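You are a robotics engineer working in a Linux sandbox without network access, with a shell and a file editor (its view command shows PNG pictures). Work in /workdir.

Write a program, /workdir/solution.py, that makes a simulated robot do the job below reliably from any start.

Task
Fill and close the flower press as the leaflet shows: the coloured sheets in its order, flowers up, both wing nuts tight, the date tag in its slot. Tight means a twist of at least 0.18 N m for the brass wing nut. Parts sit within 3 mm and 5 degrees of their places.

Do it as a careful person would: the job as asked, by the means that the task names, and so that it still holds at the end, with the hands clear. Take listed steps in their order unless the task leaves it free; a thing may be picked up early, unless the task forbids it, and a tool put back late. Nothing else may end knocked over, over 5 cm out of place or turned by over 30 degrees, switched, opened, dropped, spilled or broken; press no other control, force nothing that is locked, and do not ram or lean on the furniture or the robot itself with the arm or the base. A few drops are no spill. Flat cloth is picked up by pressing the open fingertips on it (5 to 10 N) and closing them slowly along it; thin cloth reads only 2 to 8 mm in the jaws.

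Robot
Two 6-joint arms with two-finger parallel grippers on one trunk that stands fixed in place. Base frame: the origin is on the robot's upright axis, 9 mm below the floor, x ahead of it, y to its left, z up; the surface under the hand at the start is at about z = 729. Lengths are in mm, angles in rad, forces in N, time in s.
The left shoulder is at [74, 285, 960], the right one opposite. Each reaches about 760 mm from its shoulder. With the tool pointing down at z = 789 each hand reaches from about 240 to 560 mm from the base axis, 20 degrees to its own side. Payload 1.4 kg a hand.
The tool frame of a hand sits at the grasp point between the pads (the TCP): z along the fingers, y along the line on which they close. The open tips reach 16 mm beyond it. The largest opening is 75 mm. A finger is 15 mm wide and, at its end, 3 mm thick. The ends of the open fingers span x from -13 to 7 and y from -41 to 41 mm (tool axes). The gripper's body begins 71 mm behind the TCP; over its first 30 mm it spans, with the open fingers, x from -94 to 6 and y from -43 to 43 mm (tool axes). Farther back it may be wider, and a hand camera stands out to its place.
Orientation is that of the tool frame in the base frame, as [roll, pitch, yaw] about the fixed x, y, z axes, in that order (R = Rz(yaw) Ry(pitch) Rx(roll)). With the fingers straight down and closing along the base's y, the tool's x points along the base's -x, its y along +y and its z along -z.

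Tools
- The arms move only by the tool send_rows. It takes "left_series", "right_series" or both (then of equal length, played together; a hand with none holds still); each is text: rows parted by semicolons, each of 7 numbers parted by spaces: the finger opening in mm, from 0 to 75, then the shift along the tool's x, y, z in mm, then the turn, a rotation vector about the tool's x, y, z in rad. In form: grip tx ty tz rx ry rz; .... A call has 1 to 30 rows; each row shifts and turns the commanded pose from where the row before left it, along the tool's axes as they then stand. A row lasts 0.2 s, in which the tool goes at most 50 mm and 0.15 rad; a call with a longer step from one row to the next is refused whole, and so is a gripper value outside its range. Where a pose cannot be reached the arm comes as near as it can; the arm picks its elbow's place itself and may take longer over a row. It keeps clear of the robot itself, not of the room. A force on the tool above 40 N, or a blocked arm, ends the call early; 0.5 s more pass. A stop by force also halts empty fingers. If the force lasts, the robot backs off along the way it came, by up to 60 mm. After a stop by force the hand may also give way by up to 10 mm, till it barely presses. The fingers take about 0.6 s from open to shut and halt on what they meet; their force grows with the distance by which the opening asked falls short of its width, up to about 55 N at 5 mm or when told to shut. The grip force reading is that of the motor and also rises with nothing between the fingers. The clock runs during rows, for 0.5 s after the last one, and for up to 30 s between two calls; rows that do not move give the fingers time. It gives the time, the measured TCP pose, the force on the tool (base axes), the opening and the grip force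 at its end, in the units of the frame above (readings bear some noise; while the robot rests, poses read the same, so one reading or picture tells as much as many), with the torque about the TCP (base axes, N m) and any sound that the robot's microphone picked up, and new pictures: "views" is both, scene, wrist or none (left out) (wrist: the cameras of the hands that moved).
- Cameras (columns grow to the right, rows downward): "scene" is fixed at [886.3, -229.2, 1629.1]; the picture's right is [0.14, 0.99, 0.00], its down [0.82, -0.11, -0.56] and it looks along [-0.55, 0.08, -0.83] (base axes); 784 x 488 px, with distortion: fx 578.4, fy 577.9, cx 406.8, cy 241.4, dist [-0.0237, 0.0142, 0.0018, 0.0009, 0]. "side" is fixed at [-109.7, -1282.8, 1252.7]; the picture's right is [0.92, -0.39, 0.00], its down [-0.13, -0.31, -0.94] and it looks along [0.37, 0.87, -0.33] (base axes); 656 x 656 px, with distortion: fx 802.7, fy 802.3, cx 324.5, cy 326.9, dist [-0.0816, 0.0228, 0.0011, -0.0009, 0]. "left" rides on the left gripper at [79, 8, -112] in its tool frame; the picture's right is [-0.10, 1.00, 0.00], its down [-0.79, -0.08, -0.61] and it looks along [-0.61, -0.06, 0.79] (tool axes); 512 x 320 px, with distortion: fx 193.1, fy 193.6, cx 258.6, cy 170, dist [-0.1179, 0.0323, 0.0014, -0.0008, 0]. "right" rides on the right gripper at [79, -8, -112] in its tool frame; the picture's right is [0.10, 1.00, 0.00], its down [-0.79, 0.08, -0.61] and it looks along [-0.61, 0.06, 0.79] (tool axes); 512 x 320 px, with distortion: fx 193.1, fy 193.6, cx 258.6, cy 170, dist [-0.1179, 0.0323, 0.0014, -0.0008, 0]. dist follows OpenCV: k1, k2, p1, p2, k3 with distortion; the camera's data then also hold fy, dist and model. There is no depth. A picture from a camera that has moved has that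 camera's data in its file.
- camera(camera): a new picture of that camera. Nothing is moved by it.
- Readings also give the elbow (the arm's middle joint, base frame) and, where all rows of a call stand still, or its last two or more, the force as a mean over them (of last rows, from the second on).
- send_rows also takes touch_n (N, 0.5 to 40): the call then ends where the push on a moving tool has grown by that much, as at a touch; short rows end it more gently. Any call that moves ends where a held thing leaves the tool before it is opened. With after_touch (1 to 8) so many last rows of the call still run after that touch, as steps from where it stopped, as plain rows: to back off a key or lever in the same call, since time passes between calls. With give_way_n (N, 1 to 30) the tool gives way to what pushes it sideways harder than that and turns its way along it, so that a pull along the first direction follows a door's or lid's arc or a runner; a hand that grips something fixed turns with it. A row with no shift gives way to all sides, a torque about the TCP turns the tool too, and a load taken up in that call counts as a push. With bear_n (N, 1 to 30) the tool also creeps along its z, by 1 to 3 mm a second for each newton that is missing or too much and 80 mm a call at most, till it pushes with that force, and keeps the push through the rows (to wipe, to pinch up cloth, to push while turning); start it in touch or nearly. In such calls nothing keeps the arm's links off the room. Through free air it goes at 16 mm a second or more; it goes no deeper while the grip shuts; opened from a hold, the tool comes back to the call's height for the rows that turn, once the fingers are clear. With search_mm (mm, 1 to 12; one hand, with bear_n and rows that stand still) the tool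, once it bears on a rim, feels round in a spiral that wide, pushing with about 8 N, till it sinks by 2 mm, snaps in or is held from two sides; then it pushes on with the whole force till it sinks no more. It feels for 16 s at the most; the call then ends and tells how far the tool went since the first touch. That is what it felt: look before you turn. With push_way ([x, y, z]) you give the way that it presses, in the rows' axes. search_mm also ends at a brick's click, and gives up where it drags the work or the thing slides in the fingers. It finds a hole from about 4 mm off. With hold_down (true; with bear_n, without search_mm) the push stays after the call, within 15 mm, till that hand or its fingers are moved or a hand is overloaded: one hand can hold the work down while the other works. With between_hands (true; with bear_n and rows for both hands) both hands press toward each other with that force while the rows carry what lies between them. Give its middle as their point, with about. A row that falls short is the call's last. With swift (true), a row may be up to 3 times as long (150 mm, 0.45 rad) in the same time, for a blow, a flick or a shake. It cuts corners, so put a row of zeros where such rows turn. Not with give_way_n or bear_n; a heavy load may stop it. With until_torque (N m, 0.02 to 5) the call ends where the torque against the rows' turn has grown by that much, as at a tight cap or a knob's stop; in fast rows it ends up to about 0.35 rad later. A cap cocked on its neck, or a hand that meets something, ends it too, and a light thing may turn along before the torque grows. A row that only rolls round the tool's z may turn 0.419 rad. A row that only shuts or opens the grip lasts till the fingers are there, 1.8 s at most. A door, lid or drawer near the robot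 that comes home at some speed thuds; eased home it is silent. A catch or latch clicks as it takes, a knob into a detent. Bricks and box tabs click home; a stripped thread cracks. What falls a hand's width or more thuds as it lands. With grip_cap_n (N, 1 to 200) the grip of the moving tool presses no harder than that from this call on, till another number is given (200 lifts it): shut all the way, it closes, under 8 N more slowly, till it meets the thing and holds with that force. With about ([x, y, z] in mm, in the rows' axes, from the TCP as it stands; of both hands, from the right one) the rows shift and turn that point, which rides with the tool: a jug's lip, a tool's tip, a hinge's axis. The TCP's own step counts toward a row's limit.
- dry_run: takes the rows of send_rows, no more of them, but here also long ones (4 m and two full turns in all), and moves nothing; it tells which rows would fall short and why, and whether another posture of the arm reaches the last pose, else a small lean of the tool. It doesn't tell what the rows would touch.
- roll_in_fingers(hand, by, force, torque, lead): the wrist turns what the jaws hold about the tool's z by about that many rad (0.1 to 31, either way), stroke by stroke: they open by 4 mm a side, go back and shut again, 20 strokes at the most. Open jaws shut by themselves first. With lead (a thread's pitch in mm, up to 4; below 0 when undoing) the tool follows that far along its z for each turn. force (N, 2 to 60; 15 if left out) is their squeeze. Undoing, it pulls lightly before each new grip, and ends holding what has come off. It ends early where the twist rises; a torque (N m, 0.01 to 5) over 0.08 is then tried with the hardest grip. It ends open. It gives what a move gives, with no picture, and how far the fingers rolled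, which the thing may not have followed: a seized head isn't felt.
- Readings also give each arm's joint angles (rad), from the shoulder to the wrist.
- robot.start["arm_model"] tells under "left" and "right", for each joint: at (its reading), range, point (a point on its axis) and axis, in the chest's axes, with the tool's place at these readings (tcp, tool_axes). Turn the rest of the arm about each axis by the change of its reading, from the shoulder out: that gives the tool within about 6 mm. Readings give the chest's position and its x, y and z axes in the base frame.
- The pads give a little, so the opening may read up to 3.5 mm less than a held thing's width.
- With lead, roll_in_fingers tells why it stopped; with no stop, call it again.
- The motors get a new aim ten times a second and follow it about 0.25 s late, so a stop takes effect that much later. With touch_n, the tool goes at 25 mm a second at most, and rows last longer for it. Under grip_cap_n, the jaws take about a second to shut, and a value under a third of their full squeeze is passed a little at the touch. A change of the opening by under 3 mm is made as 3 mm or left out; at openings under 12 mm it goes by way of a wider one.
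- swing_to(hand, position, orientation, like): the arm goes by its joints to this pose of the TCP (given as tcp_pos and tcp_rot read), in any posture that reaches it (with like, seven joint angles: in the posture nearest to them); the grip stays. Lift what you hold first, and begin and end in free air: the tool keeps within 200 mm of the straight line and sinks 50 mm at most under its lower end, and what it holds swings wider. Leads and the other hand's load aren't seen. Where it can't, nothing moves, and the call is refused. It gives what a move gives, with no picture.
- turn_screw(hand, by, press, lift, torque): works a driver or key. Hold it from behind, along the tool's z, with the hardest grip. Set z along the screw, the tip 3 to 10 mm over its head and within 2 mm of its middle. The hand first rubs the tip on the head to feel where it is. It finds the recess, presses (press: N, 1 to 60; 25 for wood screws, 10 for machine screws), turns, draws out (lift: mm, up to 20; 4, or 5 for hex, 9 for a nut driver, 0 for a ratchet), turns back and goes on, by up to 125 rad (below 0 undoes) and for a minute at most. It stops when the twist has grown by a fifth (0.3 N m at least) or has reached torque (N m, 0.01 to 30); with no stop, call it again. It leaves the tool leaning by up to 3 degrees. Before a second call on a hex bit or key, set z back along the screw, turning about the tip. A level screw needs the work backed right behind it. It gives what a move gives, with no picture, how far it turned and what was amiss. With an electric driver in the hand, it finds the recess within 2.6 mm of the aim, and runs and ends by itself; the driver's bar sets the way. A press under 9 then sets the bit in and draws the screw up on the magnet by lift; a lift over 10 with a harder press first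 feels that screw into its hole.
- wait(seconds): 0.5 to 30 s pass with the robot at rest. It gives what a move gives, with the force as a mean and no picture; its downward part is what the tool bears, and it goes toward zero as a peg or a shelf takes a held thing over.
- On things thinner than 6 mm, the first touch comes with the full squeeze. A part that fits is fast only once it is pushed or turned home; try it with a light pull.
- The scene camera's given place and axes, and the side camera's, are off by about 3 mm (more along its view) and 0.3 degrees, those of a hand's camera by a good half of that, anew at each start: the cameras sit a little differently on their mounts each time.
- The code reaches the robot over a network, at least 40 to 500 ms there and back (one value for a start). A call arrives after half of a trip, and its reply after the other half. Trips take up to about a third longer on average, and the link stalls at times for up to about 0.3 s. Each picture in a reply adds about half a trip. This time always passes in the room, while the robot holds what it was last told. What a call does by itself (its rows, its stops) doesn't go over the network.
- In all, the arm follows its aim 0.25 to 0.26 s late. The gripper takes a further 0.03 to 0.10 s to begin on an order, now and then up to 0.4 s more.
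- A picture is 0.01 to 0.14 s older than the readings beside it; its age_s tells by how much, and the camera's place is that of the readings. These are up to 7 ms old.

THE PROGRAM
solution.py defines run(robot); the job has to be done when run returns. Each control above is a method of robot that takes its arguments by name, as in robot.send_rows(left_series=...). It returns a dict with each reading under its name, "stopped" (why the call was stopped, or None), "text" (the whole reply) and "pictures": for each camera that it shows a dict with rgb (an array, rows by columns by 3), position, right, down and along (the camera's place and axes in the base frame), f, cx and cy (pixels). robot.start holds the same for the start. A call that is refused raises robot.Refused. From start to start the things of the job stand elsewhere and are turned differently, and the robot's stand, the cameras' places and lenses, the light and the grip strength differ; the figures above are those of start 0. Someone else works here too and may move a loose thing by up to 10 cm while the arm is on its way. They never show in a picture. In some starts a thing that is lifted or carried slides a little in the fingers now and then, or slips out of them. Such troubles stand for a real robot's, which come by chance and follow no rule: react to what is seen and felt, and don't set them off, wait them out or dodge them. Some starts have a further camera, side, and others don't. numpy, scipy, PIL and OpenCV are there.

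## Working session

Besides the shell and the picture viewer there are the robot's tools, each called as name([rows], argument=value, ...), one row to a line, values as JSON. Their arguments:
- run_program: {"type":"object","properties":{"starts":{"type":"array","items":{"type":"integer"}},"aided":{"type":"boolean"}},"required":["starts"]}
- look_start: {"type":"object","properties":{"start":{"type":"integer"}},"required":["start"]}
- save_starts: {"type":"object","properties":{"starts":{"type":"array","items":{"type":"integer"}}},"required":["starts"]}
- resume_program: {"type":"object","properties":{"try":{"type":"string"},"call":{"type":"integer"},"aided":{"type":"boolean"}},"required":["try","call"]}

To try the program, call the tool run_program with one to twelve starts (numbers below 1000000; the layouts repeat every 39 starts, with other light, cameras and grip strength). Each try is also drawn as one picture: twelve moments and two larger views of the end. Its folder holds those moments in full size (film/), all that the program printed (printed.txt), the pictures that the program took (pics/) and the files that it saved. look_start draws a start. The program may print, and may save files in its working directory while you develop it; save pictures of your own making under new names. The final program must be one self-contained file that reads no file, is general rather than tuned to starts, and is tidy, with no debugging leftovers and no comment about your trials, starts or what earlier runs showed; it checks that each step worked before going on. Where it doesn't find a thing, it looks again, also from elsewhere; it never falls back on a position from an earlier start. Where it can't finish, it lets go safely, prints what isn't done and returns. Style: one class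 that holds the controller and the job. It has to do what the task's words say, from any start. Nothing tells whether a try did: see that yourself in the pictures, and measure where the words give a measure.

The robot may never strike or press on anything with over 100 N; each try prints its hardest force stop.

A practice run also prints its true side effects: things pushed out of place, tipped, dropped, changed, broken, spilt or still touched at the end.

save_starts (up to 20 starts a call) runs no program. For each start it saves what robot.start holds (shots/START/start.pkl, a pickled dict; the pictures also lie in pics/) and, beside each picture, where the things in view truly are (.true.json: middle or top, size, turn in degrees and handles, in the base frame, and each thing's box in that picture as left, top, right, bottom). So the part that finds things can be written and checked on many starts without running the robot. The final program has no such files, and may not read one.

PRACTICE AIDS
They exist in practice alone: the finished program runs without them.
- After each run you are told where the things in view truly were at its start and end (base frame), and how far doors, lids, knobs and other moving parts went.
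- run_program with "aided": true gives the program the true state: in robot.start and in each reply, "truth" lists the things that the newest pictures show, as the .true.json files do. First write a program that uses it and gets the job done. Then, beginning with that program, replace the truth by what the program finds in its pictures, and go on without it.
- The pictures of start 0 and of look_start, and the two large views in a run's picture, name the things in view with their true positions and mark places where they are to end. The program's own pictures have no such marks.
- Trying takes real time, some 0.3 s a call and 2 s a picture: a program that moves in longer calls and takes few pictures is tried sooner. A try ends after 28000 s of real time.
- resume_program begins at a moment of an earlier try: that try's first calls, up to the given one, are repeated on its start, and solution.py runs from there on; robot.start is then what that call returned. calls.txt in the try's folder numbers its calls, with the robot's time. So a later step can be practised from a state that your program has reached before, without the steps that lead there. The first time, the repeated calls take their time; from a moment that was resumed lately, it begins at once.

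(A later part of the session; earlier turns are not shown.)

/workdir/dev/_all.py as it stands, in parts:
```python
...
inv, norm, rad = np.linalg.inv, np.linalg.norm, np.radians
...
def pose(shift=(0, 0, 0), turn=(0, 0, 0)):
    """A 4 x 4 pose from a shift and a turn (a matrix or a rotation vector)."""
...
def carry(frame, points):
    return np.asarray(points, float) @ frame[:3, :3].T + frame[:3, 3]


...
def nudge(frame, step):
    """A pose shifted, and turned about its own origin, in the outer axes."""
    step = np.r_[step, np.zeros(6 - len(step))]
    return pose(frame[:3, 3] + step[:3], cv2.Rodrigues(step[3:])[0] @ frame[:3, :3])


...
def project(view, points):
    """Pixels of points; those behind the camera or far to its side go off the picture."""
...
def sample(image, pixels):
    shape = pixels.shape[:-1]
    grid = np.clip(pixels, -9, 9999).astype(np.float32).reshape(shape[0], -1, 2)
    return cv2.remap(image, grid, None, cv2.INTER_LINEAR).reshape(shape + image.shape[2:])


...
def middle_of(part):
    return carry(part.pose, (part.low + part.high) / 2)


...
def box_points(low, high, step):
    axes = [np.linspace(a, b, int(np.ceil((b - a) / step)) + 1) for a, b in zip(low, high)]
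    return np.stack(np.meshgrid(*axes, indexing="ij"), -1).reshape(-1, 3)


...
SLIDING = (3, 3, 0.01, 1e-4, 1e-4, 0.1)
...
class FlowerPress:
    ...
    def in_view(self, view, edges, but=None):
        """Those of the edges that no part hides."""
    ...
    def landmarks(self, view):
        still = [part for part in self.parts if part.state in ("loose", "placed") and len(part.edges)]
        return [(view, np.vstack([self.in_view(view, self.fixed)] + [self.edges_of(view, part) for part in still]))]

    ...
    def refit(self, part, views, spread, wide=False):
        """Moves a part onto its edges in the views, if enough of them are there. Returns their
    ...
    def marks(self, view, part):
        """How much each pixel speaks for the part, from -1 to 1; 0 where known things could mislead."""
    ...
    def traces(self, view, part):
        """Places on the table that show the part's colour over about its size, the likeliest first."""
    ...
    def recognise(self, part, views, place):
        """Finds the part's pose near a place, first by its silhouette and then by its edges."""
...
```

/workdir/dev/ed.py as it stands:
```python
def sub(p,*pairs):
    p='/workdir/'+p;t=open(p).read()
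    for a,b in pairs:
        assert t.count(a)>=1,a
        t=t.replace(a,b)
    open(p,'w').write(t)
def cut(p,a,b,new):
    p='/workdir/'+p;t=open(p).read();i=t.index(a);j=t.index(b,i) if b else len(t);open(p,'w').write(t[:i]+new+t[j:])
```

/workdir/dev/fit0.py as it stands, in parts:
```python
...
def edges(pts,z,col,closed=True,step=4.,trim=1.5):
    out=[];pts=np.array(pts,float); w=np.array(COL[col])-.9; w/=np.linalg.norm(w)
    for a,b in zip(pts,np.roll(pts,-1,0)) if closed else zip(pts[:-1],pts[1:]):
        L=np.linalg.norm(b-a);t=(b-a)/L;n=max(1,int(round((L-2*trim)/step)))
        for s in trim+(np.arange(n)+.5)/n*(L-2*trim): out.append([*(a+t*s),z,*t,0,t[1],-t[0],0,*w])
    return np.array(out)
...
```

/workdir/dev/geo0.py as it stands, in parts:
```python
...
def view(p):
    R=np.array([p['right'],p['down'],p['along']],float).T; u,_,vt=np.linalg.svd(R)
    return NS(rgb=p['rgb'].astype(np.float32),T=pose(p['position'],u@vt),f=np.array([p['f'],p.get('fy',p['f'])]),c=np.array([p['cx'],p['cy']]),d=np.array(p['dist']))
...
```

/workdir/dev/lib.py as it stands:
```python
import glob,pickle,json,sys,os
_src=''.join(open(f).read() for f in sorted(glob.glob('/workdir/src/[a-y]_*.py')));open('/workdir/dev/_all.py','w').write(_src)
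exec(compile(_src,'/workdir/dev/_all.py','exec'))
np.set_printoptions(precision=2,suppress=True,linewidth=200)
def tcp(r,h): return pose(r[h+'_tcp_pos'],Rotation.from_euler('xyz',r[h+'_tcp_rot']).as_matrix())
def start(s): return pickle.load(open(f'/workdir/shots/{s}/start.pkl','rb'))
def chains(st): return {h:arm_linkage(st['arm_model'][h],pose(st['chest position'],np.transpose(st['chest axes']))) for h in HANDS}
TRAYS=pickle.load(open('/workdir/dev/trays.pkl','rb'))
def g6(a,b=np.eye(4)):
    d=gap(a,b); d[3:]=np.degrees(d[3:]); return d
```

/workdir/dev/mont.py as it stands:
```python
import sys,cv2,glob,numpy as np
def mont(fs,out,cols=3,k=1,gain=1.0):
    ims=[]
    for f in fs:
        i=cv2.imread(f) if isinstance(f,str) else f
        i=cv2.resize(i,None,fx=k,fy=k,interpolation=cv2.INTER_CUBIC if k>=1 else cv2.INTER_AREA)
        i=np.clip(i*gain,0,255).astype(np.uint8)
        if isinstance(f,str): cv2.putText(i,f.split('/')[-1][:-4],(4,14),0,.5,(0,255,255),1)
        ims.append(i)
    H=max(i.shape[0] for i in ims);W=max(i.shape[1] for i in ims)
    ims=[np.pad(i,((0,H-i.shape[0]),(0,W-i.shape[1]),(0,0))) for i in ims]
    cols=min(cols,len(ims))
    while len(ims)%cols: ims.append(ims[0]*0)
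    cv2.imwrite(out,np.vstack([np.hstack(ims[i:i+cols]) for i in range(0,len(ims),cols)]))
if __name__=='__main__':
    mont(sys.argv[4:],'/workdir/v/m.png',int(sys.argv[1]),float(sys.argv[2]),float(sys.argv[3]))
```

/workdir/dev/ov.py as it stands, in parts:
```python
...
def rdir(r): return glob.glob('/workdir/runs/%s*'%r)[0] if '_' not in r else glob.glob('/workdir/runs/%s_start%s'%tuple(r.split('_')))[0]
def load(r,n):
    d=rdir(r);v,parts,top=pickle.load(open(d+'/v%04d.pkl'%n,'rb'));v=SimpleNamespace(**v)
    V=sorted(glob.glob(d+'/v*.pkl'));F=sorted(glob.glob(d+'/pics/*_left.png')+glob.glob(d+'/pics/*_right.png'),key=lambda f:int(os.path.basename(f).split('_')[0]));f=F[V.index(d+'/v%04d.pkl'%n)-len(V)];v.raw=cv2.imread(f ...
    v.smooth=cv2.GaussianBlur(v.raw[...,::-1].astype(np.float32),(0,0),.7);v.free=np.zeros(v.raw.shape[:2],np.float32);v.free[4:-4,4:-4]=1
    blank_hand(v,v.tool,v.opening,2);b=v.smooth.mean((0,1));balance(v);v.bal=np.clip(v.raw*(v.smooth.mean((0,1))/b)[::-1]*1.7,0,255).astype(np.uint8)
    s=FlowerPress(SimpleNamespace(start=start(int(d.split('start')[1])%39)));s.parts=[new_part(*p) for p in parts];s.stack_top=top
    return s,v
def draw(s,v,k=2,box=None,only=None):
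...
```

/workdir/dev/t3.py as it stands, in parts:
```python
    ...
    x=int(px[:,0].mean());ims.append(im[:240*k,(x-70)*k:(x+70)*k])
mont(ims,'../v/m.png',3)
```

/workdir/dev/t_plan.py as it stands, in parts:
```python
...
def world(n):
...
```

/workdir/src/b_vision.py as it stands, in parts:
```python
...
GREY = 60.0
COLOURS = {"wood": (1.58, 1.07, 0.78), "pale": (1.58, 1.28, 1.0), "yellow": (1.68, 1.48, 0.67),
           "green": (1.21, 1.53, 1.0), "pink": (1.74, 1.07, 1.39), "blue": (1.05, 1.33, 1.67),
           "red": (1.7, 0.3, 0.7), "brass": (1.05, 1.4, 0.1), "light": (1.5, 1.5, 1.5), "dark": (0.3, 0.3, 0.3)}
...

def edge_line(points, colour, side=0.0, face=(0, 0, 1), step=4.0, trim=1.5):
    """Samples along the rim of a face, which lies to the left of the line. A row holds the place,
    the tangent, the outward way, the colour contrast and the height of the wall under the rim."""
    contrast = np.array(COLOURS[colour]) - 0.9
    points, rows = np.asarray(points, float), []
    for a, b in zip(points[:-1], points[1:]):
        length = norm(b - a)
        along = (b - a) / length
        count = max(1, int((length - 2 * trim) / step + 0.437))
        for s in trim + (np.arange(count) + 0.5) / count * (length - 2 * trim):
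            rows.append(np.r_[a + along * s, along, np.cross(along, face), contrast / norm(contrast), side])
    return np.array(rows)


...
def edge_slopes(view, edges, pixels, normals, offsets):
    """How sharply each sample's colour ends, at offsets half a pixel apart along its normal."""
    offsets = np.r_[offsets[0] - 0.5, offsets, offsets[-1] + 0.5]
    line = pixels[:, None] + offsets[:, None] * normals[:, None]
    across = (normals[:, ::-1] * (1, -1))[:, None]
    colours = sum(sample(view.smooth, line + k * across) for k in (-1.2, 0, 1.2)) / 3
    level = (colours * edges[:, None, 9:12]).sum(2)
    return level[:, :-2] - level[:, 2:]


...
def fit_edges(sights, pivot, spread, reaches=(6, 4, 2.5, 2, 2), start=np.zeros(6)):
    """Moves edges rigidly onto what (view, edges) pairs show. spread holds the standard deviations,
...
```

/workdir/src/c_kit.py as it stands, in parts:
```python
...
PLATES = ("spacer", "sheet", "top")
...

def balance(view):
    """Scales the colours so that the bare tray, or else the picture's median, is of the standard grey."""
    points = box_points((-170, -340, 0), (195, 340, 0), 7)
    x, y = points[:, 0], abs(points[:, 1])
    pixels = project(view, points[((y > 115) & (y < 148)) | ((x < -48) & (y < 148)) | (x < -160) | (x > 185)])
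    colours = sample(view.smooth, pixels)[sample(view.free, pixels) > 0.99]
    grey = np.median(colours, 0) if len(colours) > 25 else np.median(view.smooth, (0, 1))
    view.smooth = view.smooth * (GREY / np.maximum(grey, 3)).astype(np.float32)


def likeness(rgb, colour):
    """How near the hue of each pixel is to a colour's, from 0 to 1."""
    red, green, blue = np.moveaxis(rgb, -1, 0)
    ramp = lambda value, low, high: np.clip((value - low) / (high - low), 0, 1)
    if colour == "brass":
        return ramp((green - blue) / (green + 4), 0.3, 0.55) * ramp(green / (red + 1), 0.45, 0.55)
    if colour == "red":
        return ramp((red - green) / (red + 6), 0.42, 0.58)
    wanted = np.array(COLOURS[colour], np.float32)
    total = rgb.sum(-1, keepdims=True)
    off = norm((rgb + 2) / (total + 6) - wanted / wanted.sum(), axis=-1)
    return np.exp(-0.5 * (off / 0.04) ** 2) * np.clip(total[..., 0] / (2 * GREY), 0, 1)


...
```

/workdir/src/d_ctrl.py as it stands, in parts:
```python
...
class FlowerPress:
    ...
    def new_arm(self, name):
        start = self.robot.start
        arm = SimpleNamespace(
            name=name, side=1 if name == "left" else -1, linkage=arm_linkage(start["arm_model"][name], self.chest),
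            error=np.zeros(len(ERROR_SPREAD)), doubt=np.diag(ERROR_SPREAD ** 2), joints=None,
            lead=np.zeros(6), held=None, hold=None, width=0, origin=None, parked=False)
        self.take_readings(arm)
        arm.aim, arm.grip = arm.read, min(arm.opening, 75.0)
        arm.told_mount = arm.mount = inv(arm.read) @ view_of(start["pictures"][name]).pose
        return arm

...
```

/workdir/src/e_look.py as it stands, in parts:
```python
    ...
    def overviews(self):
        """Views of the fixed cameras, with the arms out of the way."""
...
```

View /workdir/v/m.png

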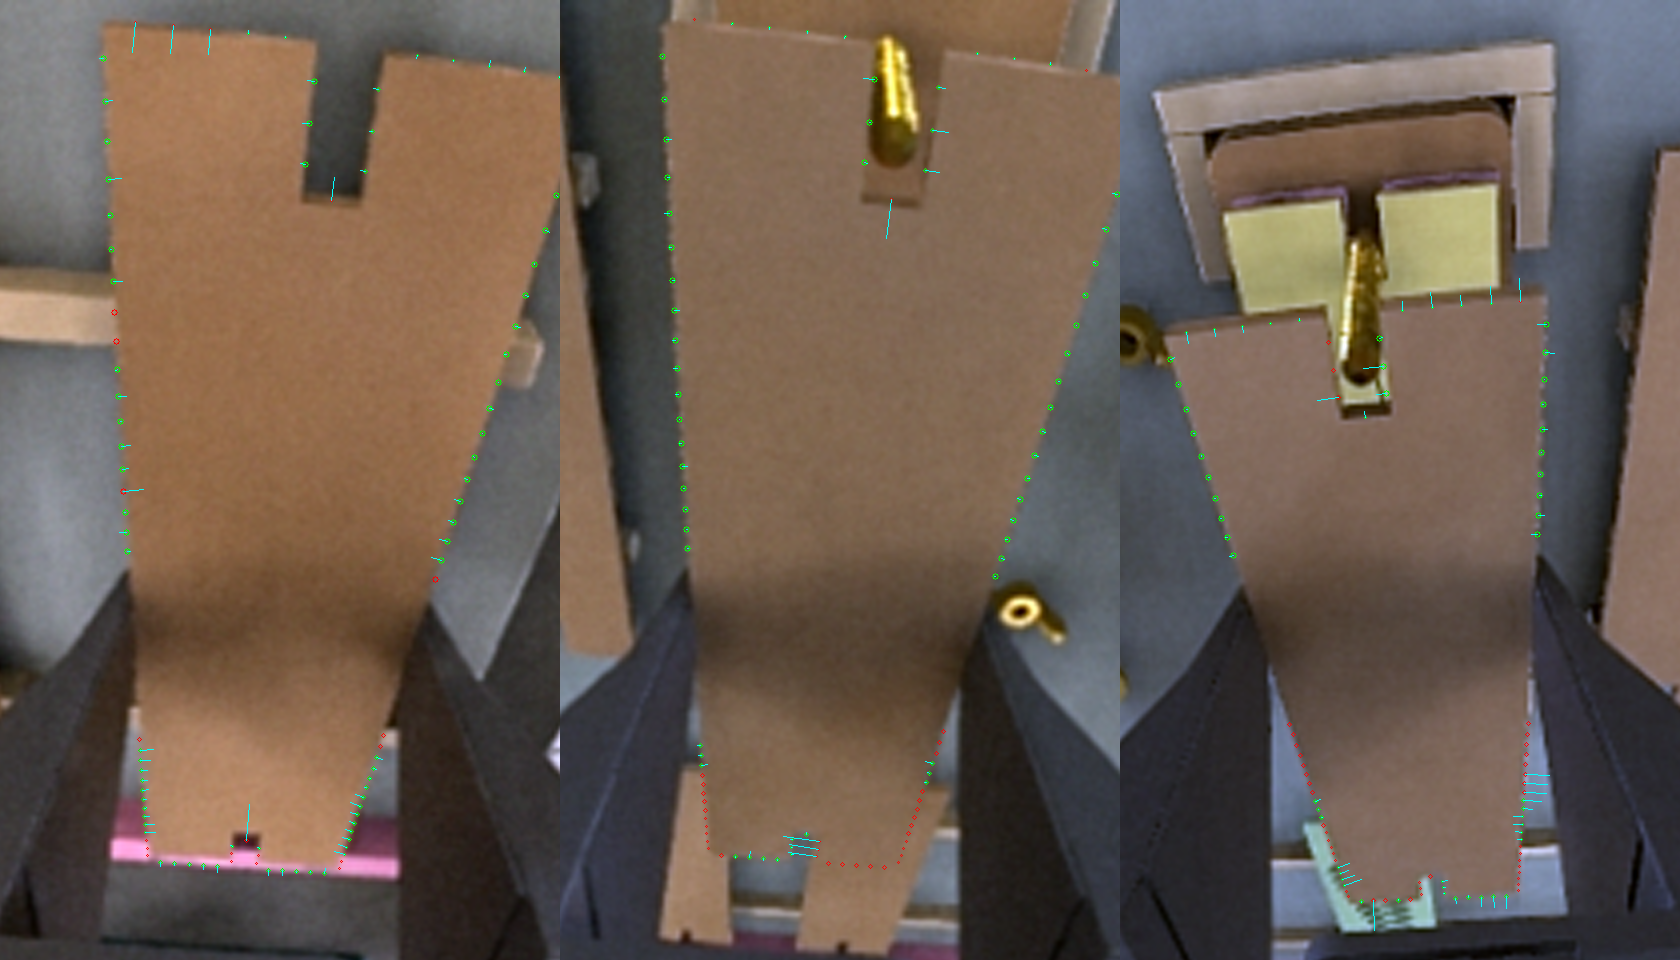

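```bash
cd /workdir/dev; cat > t4.py <<'EOF'
from ov import *
import ov,lib
N=[int(os.path.basename(f)[1:5]) for f in sorted(glob.glob(rdir('015')+'/v*.pkl'))];N=[n for n in N if n<465 and not 190<n<290]
L=[];R={};H={};Fp=[];rng=np.random.default_rng(0)
for n in N[::2]:
    s,v=load('015',n);f=fit_edges(s.landmarks(v),v.tool[:3,3],(2,2,2,.02,.02,.02));L.append([f.share,f.swell]);h=[p for p in s.parts if p.state=='held']
    if h:
        p=h[0];s.refit(p,[v],(1,1,1,.02,.02,.02));H.setdefault((p.name,n//45),[]).append(np.r_[p.fit.share,g6(inv(v.tool)@p.pose)[:3],np.degrees(np.arcsin((inv(v.tool)@p.pose)[:2,2]))])
    v.pose=inv(f.motion)@v.pose
    for p in s.parts:
        if p.state=='loose' and norm(p.pose[:3,3]-v.tool[:3,3])<(90 if p.kind in PLATES else 170):
            b=p.pose;s.refit(p,[v],(1,1,3,.01,.01,.02))
            if p.fit.seen>15: R.setdefault(p.kind,[]).append([p.fit.share,p.fit.step[2]])
            p.pose=nudge(b,(12,14,0,0,0,.3));s.refit(p,[v],SLIDING);p.pose=b
            if p.fit.seen>15: Fp.append(p.fit.share)
print('look',np.mean(L,0),np.min(L,0),'false',np.percentile(Fp,(50,90,100)))
for k,x in R.items(): print(k,len(x),np.mean(x,0),np.std(x,0),np.min(x,0)[0].round(2))
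for k,x in H.items():
    if len(x)>3: print(k,len(x),np.mean(x,0),np.std(x,0))
EOF
OMP_NUM_THREADS=1 python3 t4.py; python3 - <<'EOF'
from ed import *
sub('src/b_vision.py',('''    contrast = np.array(COLOURS[colour]) - 0.9
''',''),('contrast / norm(contrast), side','COLOURS[colour], side'),('the colour contrast and','the colour and'),
('''    level = (colours * edges[:, None, 9:12]).sum(2)
    return level[:, :-2] - level[:, 2:]
''','''    change, wanted = colours[:, :-2] - colours[:, 2:], edges[:, None, 9:12]
    fading = (change * (wanted - 0.9)).sum(2) / norm(wanted - 0.9, axis=2)
    hue = hue_distance(colours, wanted)
    return np.minimum(norm(change, axis=2), 2 * np.maximum(fading, (hue[:, 2:] - hue[:, :-2]) * colours[:, 1:-1].sum(2)))
'''),
('def edge_line(','''def hue_distance(colours, wanted):
    return norm((colours + 2) / (colours.sum(-1, keepdims=True) + 6) - wanted / wanted.sum(-1, keepdims=True), axis=-1)


def edge_line('''))
sub('src/c_kit.py',('''    wanted = np.array(COLOURS[colour], np.float32)
    total = rgb.sum(-1, keepdims=True)
    off = norm((rgb + 2) / (total + 6) - wanted / wanted.sum(), axis=-1)
    return np.exp(-0.5 * (off / 0.04) ** 2) * np.clip(total[..., 0] / (2 * GREY), 0, 1)
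''','''    off = hue_distance(rgb, np.float32(COLOURS[colour]))
    return np.exp(-0.5 * (off / 0.04) ** 2) * ramp(red + green + blue, 0, 2 * GREY)
'''))
EOF
OMP_NUM_THREADS=1 python3 t4.py
```

```text
look [0.96 0.1 ] [ 0.85 -0.16] false [0.   0.12 0.35]
tag 48 [0.65 0.15] [0.04 0.29] 0.58
washer 89 [ 0.99 -0.04] [0.03 0.61] 0.83
spacer 10 [0.87 0.89] [0.07 0.57] 0.68
nut 24 [0.93 0.49] [0.06 0.63] 0.75
sheet 7 [1.   0.32] [0.   0.17] 1.0
top 4 [0.96 0.29] [0.07 0.12] 0.83
('pink sheet', 1) 4 [ 0.84 -1.37 -0.07  9.5  -0.06 -0.38] [0.26 0.19 0.   0.53 0.13 0.27]
('spacer', 2) 6 [  0.66 -28.95   0.4   18.35 -13.54  -0.81] [0.04 0.14 0.07 0.48 0.9  0.4 ]
('yellow sheet', 3) 6 [ 0.97 -1.01 -0.07  9.95 -0.25 -0.56] [0.02 0.01 0.01 0.08 0.12 0.17]
('spacer', 6) 5 [  0.69 -15.71  -0.13  15.42 -13.63  -0.08] [0.06 6.81 0.17 1.28 1.01 0.2 ]
('blue sheet', 7) 5 [  0.98 -66.49  -0.07 -19.35  23.81  -0.47] [0.03 0.27 0.04 0.58 0.26 0.21]
('spacer', 8) 5 [ 0.71 -2.62 -0.12  9.14  0.06  0.34] [0.04 0.02 0.07 0.34 0.35 0.6 ]
('green sheet', 9) 7 [ 0.87 -3.14 -0.03  9.71  0.09 -0.26] [0.02 0.02 0.02 0.64 0.55 0.24]
look [0.98 0.09] [ 0.83 -0.17] false [0.07 0.23 0.65]
tag 48 [ 0.65 -0.09] [0.08 0.49] 0.54
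washer 89 [0.99 0.01] [0.03 0.72] 0.84
spacer 10 [0.97 0.63] [0.07 0.35] 0.75
nut 24 [0.94 0.14] [0.04 0.88] 0.85
sheet 7 [1.   0.32] [0.   0.15] 1.0
top 4 [0.98 0.28] [0.03 0.12] 0.94
('pink sheet', 1) 4 [ 0.85 -1.37 -0.07  9.5  -0.05 -0.39] [0.26 0.18 0.01 0.53 0.13 0.26]
('spacer', 2) 6 [  0.96 -29.02   0.28  18.49 -13.49  -0.17] [0.04 0.11 0.03 0.35 0.82 0.22]
('yellow sheet', 3) 6 [ 0.98 -1.   -0.08  9.96 -0.24 -0.63] [0.02 0.01 0.02 0.07 0.1  0.08]
('spacer', 6) 5 [  0.91 -15.72  -0.18  15.49 -13.62   0.28] [0.1  6.79 0.18 1.24 1.04 0.17]
('blue sheet', 7) 5 [  0.98 -66.5   -0.07 -19.35  23.82  -0.48] [0.03 0.25 0.04 0.57 0.28 0.2 ]
('spacer', 8) 5 [ 0.99 -2.58 -0.11  9.65 -0.34  0.01] [0.01 0.01 0.06 0.09 0.08 0.27]
('green sheet', 9) 7 [ 0.98 -3.14 -0.06  9.49  0.33 -0.45] [0.01 0.02 0.02 0.51 0.36 0.33]
```

```bash
cd /workdir/dev; cat > t5.py <<'EOF'
from ov import *
ims=[]
for n in map(int,sys.argv[3:]):
    s,v=load(sys.argv[1],n);p=[p for p in s.parts if p.kind==sys.argv[2]];p=min(p,key=lambda p:norm(p.pose[:3,3]-v.tool[:3,3]));c=project(v,middle_of(p))
    im=draw(s,v,4,(*c,45),[p]);cv2.putText(im,str(n),(4,14),0,.5,(0,255,255),1);ims.append(im)
mont(ims,'../v/m.png',4)
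EOF
python3 t5.py 015 tag 7 14 17 20 23 26 49 139; awk '$1>=84 && $1<=97' ../runs/015_start46/dbg.txt | grep refit | cut -c1-120
```

```text
85 t167    refit pink sheet [61.6 -236.1 25.6 -0.1 0.0 1.0] n86 1.00 step [0.1 0.1 0.3 -0.1 0.1 0.0]
85 t167    refitW pink sheet [61.6 -236.1 25.6 -0.1 0.1 1.0] n86 1.00 step [0.0 0.0 -0.0 0.0 0.1 -0.0]
87 t172    refit pink sheet [-0.1 0.3 88.3 -0.0 -0.1 0.5] n83 0.96 step [-0.0 0.0 -0.1 -0.0 -0.1 0.0]
87 t172    refitW pink sheet [-0.1 0.2 88.3 -0.0 -0.2 0.5] n83 0.96 step [-0.0 -0.0 -0.0 0.0 0.0 0.0]
89 t174    refit pink sheet [-0.4 -0.4 76.5 0.2 -0.6 -0.2] n79 0.91 step [-0.0 -0.0 0.1 0.0 -0.2 -0.0]
89 t174    refitW pink sheet [-0.4 -0.4 76.6 0.2 -0.7 -0.2] n79 0.91 step [-0.0 0.0 0.0 0.0 -0.1 -0.0]
91 t177    refit pink sheet [0.0 -1.0 77.2 0.1 -0.7 -0.3] n79 0.91 step [-0.0 -0.0 0.0 -0.0 -0.2 -0.0]
91 t177    refitW pink sheet [0.0 -1.0 77.2 0.1 -0.9 -0.3] n80 0.92 step [-0.0 -0.0 -0.0 0.0 -0.0 0.0]
93 t179    refit pink sheet [0.3 -2.0 76.9 -0.2 0.6 -0.1] n79 0.92 step [0.1 0.0 -0.2 -0.1 0.9 -0.0]
93 t179    refitW pink sheet [0.3 -2.0 76.9 -0.2 0.9 -0.1] n79 0.92 step [0.0 -0.0 -0.0 0.0 0.1 -0.0]
95 t182    refit pink sheet [-0.3 -0.5 77.2 0.3 -0.6 -0.2] n78 0.90 step [-0.0 -0.0 0.1 0.0 -0.4 0.0]
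95 t182    refitW pink sheet [-0.3 -0.5 77.2 0.3 -1.0 -0.2] n79 0.91 step [-0.0 -0.0 0.0 0.0 -0.1 0.0]
97 t184    refit pink sheet [-0.1 -0.5 64.7 0.0 -0.2 -0.0] n82 0.95 step [-0.0 0.0 -0.1 -0.2 0.4 0.0]
97 t184    refitW pink sheet [-0.1 -0.5 64.7 0.1 -0.1 -0.0] n82 0.95 step [0.0 -0.0 0.0 -0.0 0.0 -0.0]
```

View /workdir/v/m.png

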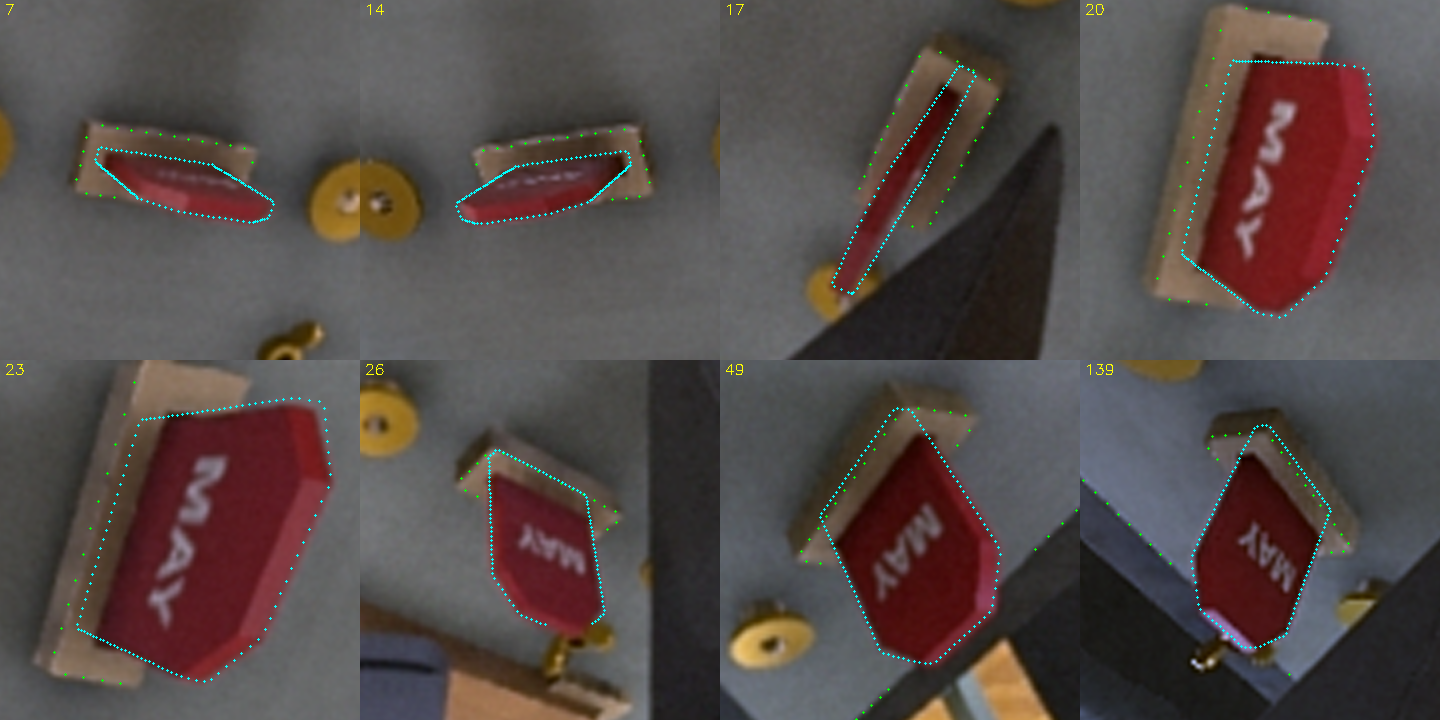

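```bash
cd /workdir/dev; cat > t6.py <<'EOF'
from ov import *
import time
ims=[]
for name,ns in (('top',(472,474)),('spacer',(219,221)),('spacer',(281,283)),('top',(598,600))):
    V=[load('015',n) for n in ns];s=V[0][0];V=[v for _,v in V];p=[p for p in s.parts if p.state=='lost'][0]
    t=time.time();tr=sorted((q for v in V for q in s.traces(v,p)),key=lambda q:norm(q-p.pose[:3,3]));print(name,g6(p.pose),tr[:2]);r=s.recognise(p,V,tr[0]);print(r,g6(p.pose),p.fit.share,time.time()-t)
    for v in V: ims+=[draw(s,v,1,None,[p]),np.dstack([(s.marks(v,p)*127+128).astype(np.uint8)]*3)]
mont(ims,'../v/m.png',4,.7)
EOF
OMP_NUM_THREADS=1 python3 t6.py
```

```text
top [127.23  -0.1   10.     0.     0.     0.04] [array([ 255.36, -123.63,   59.  ])]
False [127.23  -0.1   10.     0.     0.     0.04] 0.0 0.39849138259887695
spacer [ 58.63 243.73  16.91  -0.36  -0.15  -0.41] [array([ 254.34, -205.2 ,   50.5 ])]
False [ 58.63 243.73  16.91  -0.36  -0.15  -0.41] 0.4435272643350465 0.35576820373535156
spacer [ 63.11 235.71  11.58   0.06   0.32   2.59] [array([263.66, 112.25,  72.6 ]), array([190.07, -19.31,  26.7 ])]
False [ 63.11 235.71  11.58   0.06   0.32   2.59] 0.23225672524033092 0.3360860347747803
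top [ 0.29  0.05 43.52 -0.25 -0.35 -0.25] [array([247.44, -27.57,  35.2 ]), array([256.6 , -23.68,  57.3 ])]
False [ 0.29  0.05 43.52 -0.25 -0.35 -0.25] 0.32040174415057426 0.3721787929534912
```

View /workdir/v/m.png

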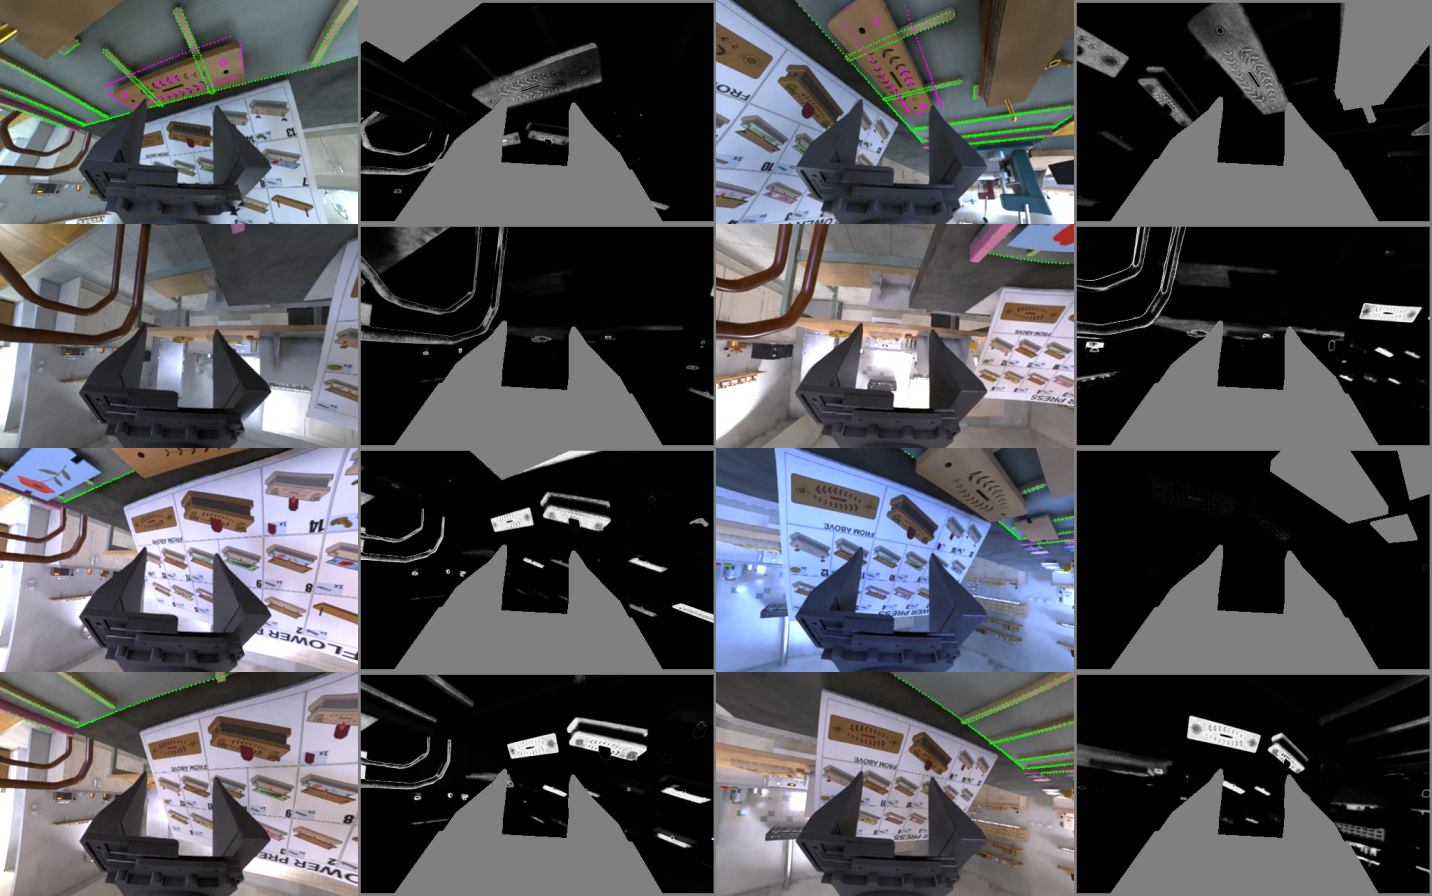

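```bash
cd /workdir/dev; cat > t7.py <<'EOF'
from ov import *
B=np.array([[2,-1,-1],[0,3**.5,-3**.5]])/6**.5
for r in sys.argv[1:]:
  N=[int(os.path.basename(f)[1:5]) for f in sorted(glob.glob(rdir(r)+'/v*.pkl'))];N=[n for n in N if n<465];G={};C={}
  for n in N[::3]:
    s,v=load(r,n);g=v.smooth.mean((0,1))/v.raw.mean((0,1))[::-1];G.setdefault(v.arm,[]).append(np.r_[g/g.mean(),g.mean()])
    for p in s.parts:
        if p.state=='loose' and norm(p.pose[:3,3]-v.tool[:3,3])<200:
            P=carry(p.pose,box_points((-20,-70,p.high[2]),(20,70,p.high[2]),10) if p.kind in PLATES else p.pieces[0]*.7+p.pieces[0].mean(0)*.3);P=s.in_view(v,P,p)
            if len(P)<4: continue
            px=project(v,P);c=sample(v.smooth,px)[sample(v.free,px)>.99]
            if len(c)>3: c=np.median(c,0);h=B@(c/c.sum());C.setdefault(p.name,[]).append([np.degrees(np.arctan2(h[1],h[0])),100*norm(h),c.mean()])
  for k,g in G.items(): print(r,k,np.mean(g,0),np.std(g,0))
  for k,c in sorted(C.items()): print('  ',k,len(c),*np.percentile(c,(0,50,100),0).T.round())
print({k:(np.degrees(np.arctan2(*(B@c)[::-1])).round().item(),(100*norm(B@c)/sum(c)).round().item()) for k,c in COLOURS.items()})
EOF
OMP_NUM_THREADS=1 python3 t7.py 015
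```

```text
015 right [0.9  0.93 1.18 1.08] [0.05 0.02 0.06 0.14]
015 left [0.83 0.91 1.26 0.94] [0.05 0.02 0.07 0.12]
   blue sheet 6 [-139. -138. -134.] [10. 12. 13.] [63. 89. 91.]
   green sheet 11 [ 97. 111. 126.] [4. 5. 6.] [62. 68. 82.]
   nut 26 [39. 44. 48.] [16. 26. 32.] [24. 28. 96.]
   pink sheet 2 [-38. -38. -38.] [9. 9. 9.] [79. 83. 86.]
   spacer 50 [-21.  24.  31.] [ 2. 12. 14.] [51. 67. 95.]
   tag 37 [-6. -0. 14.] [23. 44. 51.] [21. 24. 32.]
   top 41 [20. 26. 32.] [ 5. 13. 17.] [50. 61. 64.]
   washer 72 [39. 44. 50.] [14. 26. 34.] [39. 50. 89.]
   yellow sheet 7 [43. 47. 49.] [12. 12. 14.] [69. 74. 90.]
{'wood': (21.0, 17.0), 'pale': (29.0, 11.0), 'yellow': (49.0, 20.0), 'green': (97.0, 10.0), 'pink': (-29.0, 11.0), 'blue': (-147.0, 11.0), 'red': (-16.0, 38.0), 'brass': (75.0, 37.0), 'light': (34.0, 0.0), 'dark': (-41.0, 0.0)}
```

```bash
cd /workdir/dev; python3 - <<'EOF'
from ed import *
cut('src/c_kit.py','def balance(view)','def likeness','''def balance(view, grey=None):
    """Scales the colours so that the bare tray, where it is seen most steeply, is of the standard
    grey. Returns the colour that it had; the given one stands in if too little tray is in view."""
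    points = box_points((-170, -340, 0), (195, 340, 0), 7)
    x, y = points[:, 0], abs(points[:, 1])
    points = points[((y > 115) & (y < 148)) | ((x < -48) & (y < 148)) | (x < -160) | (x > 185)]
    pixels = project(view, points[np.argsort(norm(points - view.pose[:3, 3], axis=1))])
    colours = sample(view.smooth, pixels)[sample(view.free, pixels) > 0.99]
    if len(colours) > (25 if grey is None else 250):
        grey = np.median(colours[:max(250, len(colours) // 2)], 0)
    elif grey is None:
        grey = np.median(view.smooth, (0, 1))
    view.smooth = view.smooth * (GREY / np.maximum(grey, 3)).astype(np.float32)
    return grey


''')
sub('src/e_look.py',('        balance(view)\n        terms','        arm.grey = balance(view, arm.grey)\n        terms'))
sub('src/d_ctrl.py',('origin=None,','origin=None, grey=None,'))
EOF
cat > t8.py <<'EOF'
from t_plan import *
B=np.array([[2,-1,-1],[0,3**.5,-3**.5]])/6**.5;C={};D=[]
for n in range(39):
    s=world(n);st=s.robot.start;s.robot.camera=lambda camera:st
    for a in s.arms:a.parked=True
    V=[(k,v) for k,v in zip(s.fixed_cameras,s.overviews())]+[('hand',v) for v in map(s.look,s.arms) if v.sure];D.append((n,V))
    for k,v in V:
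      for p in s.parts:
        if p.state=='loose' and (k!='hand' or norm(p.pose[:2,3]-v.tool[:2,3])<200) and k!='side':
            P=carry(p.pose,box_points((-20,-70,p.high[2]),(20,70,p.high[2]),10) if p.kind in PLATES else p.pieces[0]*.6+p.pieces[0].mean(0)*.4)
            px=project(v,P);c=sample(v.smooth,px)[sample(v.free,px)>.99]
            if len(c)>3: c=np.median(c,0);h=B@(c/c.sum());C.setdefault((k,p.name),[]).append([np.degrees(np.arctan2(h[1],h[0])),100*norm(h),c.mean()])
for k,c in sorted(C.items()): print('  ',k,len(c),*np.percentile(c,(3,15,50,85,97),0).T.round())
pickle.dump(D,open('/tmp/startviews.pkl','wb'))
EOF
OMP_NUM_THREADS=1 python3 t8.py;  OMP_NUM_THREADS=1 python3 t7.py 015
```

```text
   ('hand', 'green sheet') 24 [ 97.  99. 104. 108. 114.] [5. 5. 6. 6. 6.] [74. 77. 81. 86. 87.]
   ('hand', 'nut') 71 [36. 37. 39. 41. 44.] [15. 18. 21. 26. 30.] [20. 25. 31. 44. 58.]
   ('hand', 'pink sheet') 5 [-39. -37. -33. -33. -32.] [8. 8. 8. 8. 8.] [ 98.  98. 101. 104. 104.]
   ('hand', 'spacer') 98 [22. 24. 24. 25. 26.] [13. 13. 13. 14. 14.] [62. 64. 69. 75. 78.]
   ('hand', 'tag') 50 [-3. -2.  1.  5.  7.] [21. 25. 29. 33. 37.] [19. 23. 27. 35. 40.]
   ('hand', 'top') 2 [23. 23. 24. 25. 25.] [12. 13. 14. 16. 16.] [58. 59. 65. 70. 72.]
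   ('hand', 'washer') 98 [39. 39. 40. 41. 42.] [23. 25. 28. 31. 33.] [31. 35. 45. 56. 68.]
   ('hand', 'yellow sheet') 31 [45. 45. 46. 47. 48.] [12. 14. 14. 15. 15.] [75. 79. 85. 90. 93.]
   ('scene', 'blue sheet') 39 [-141. -139. -138. -135. -122.] [ 7.  9. 10. 11. 12.] [ 31.  79.  92.  98. 104.]
   ('scene', 'green sheet') 39 [ 92.  97. 101. 107. 111.] [5. 5. 6. 6. 6.] [57. 70. 81. 85. 86.]
   ('scene', 'nut') 78 [32. 35. 38. 40. 43.] [15. 20. 25. 28. 31.] [15. 22. 29. 43. 68.]
   ('scene', 'pink sheet') 39 [-44. -34. -30. -26. -24.] [7. 8. 8. 9. 9.] [ 65.  84.  92.  97. 107.]
   ('scene', 'spacer') 195 [-109.   15.   24.   25.   26.] [ 2.  7. 14. 14. 15.] [22. 55. 67. 77. 83.]
   ('scene', 'tag') 39 [-3. -1.  1.  4.  5.] [21. 25. 28. 46. 49.] [23. 26. 30. 39. 41.]
   ('scene', 'top') 39 [23. 24. 25. 26. 27.] [14. 15. 17. 18. 19.] [41. 50. 59. 64. 67.]
   ('scene', 'washer') 78 [36. 37. 39. 40. 41.] [21. 23. 28. 31. 33.] [13. 27. 38. 62. 90.]
   ('scene', 'yellow sheet') 39 [42. 44. 45. 46. 47.] [ 9. 13. 15. 15. 16.] [66. 71. 81. 86. 87.]
015 right [0.91 0.93 1.16 1.12] [0.04 0.01 0.05 0.17]
015 left [0.85 0.92 1.23 0.97] [0.03 0.02 0.04 0.15]
   blue sheet 6 [-139. -138. -134.] [10. 12. 13.] [63. 88. 90.]
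   green sheet 11 [ 96. 114. 126.] [4. 6. 6.] [62. 67. 85.]
   nut 26 [38. 42. 47.] [17. 28. 31.] [ 26.  30. 106.]
   pink sheet 2 [-39. -39. -38.] [9. 9. 9.] [79. 82. 86.]
   spacer 50 [-21.  25.  31.] [ 2. 12. 15.] [50. 70. 95.]
   tag 37 [-7.  0. 12.] [22. 46. 51.] [22. 26. 34.]
   top 41 [20. 27. 31.] [ 5. 15. 19.] [52. 66. 70.]
   washer 72 [39. 42. 47.] [17. 27. 34.] [39. 53. 99.]
   yellow sheet 7 [43. 47. 48.] [11. 12. 14.] [70. 74. 91.]
{'wood': (21.0, 17.0), 'pale': (29.0, 11.0), 'yellow': (49.0, 20.0), 'green': (97.0, 10.0), 'pink': (-29.0, 11.0), 'blue': (-147.0, 11.0), 'red': (-16.0, 38.0), 'brass': (75.0, 37.0), 'light': (34.0, 0.0), 'dark': (-41.0, 0.0)}
```

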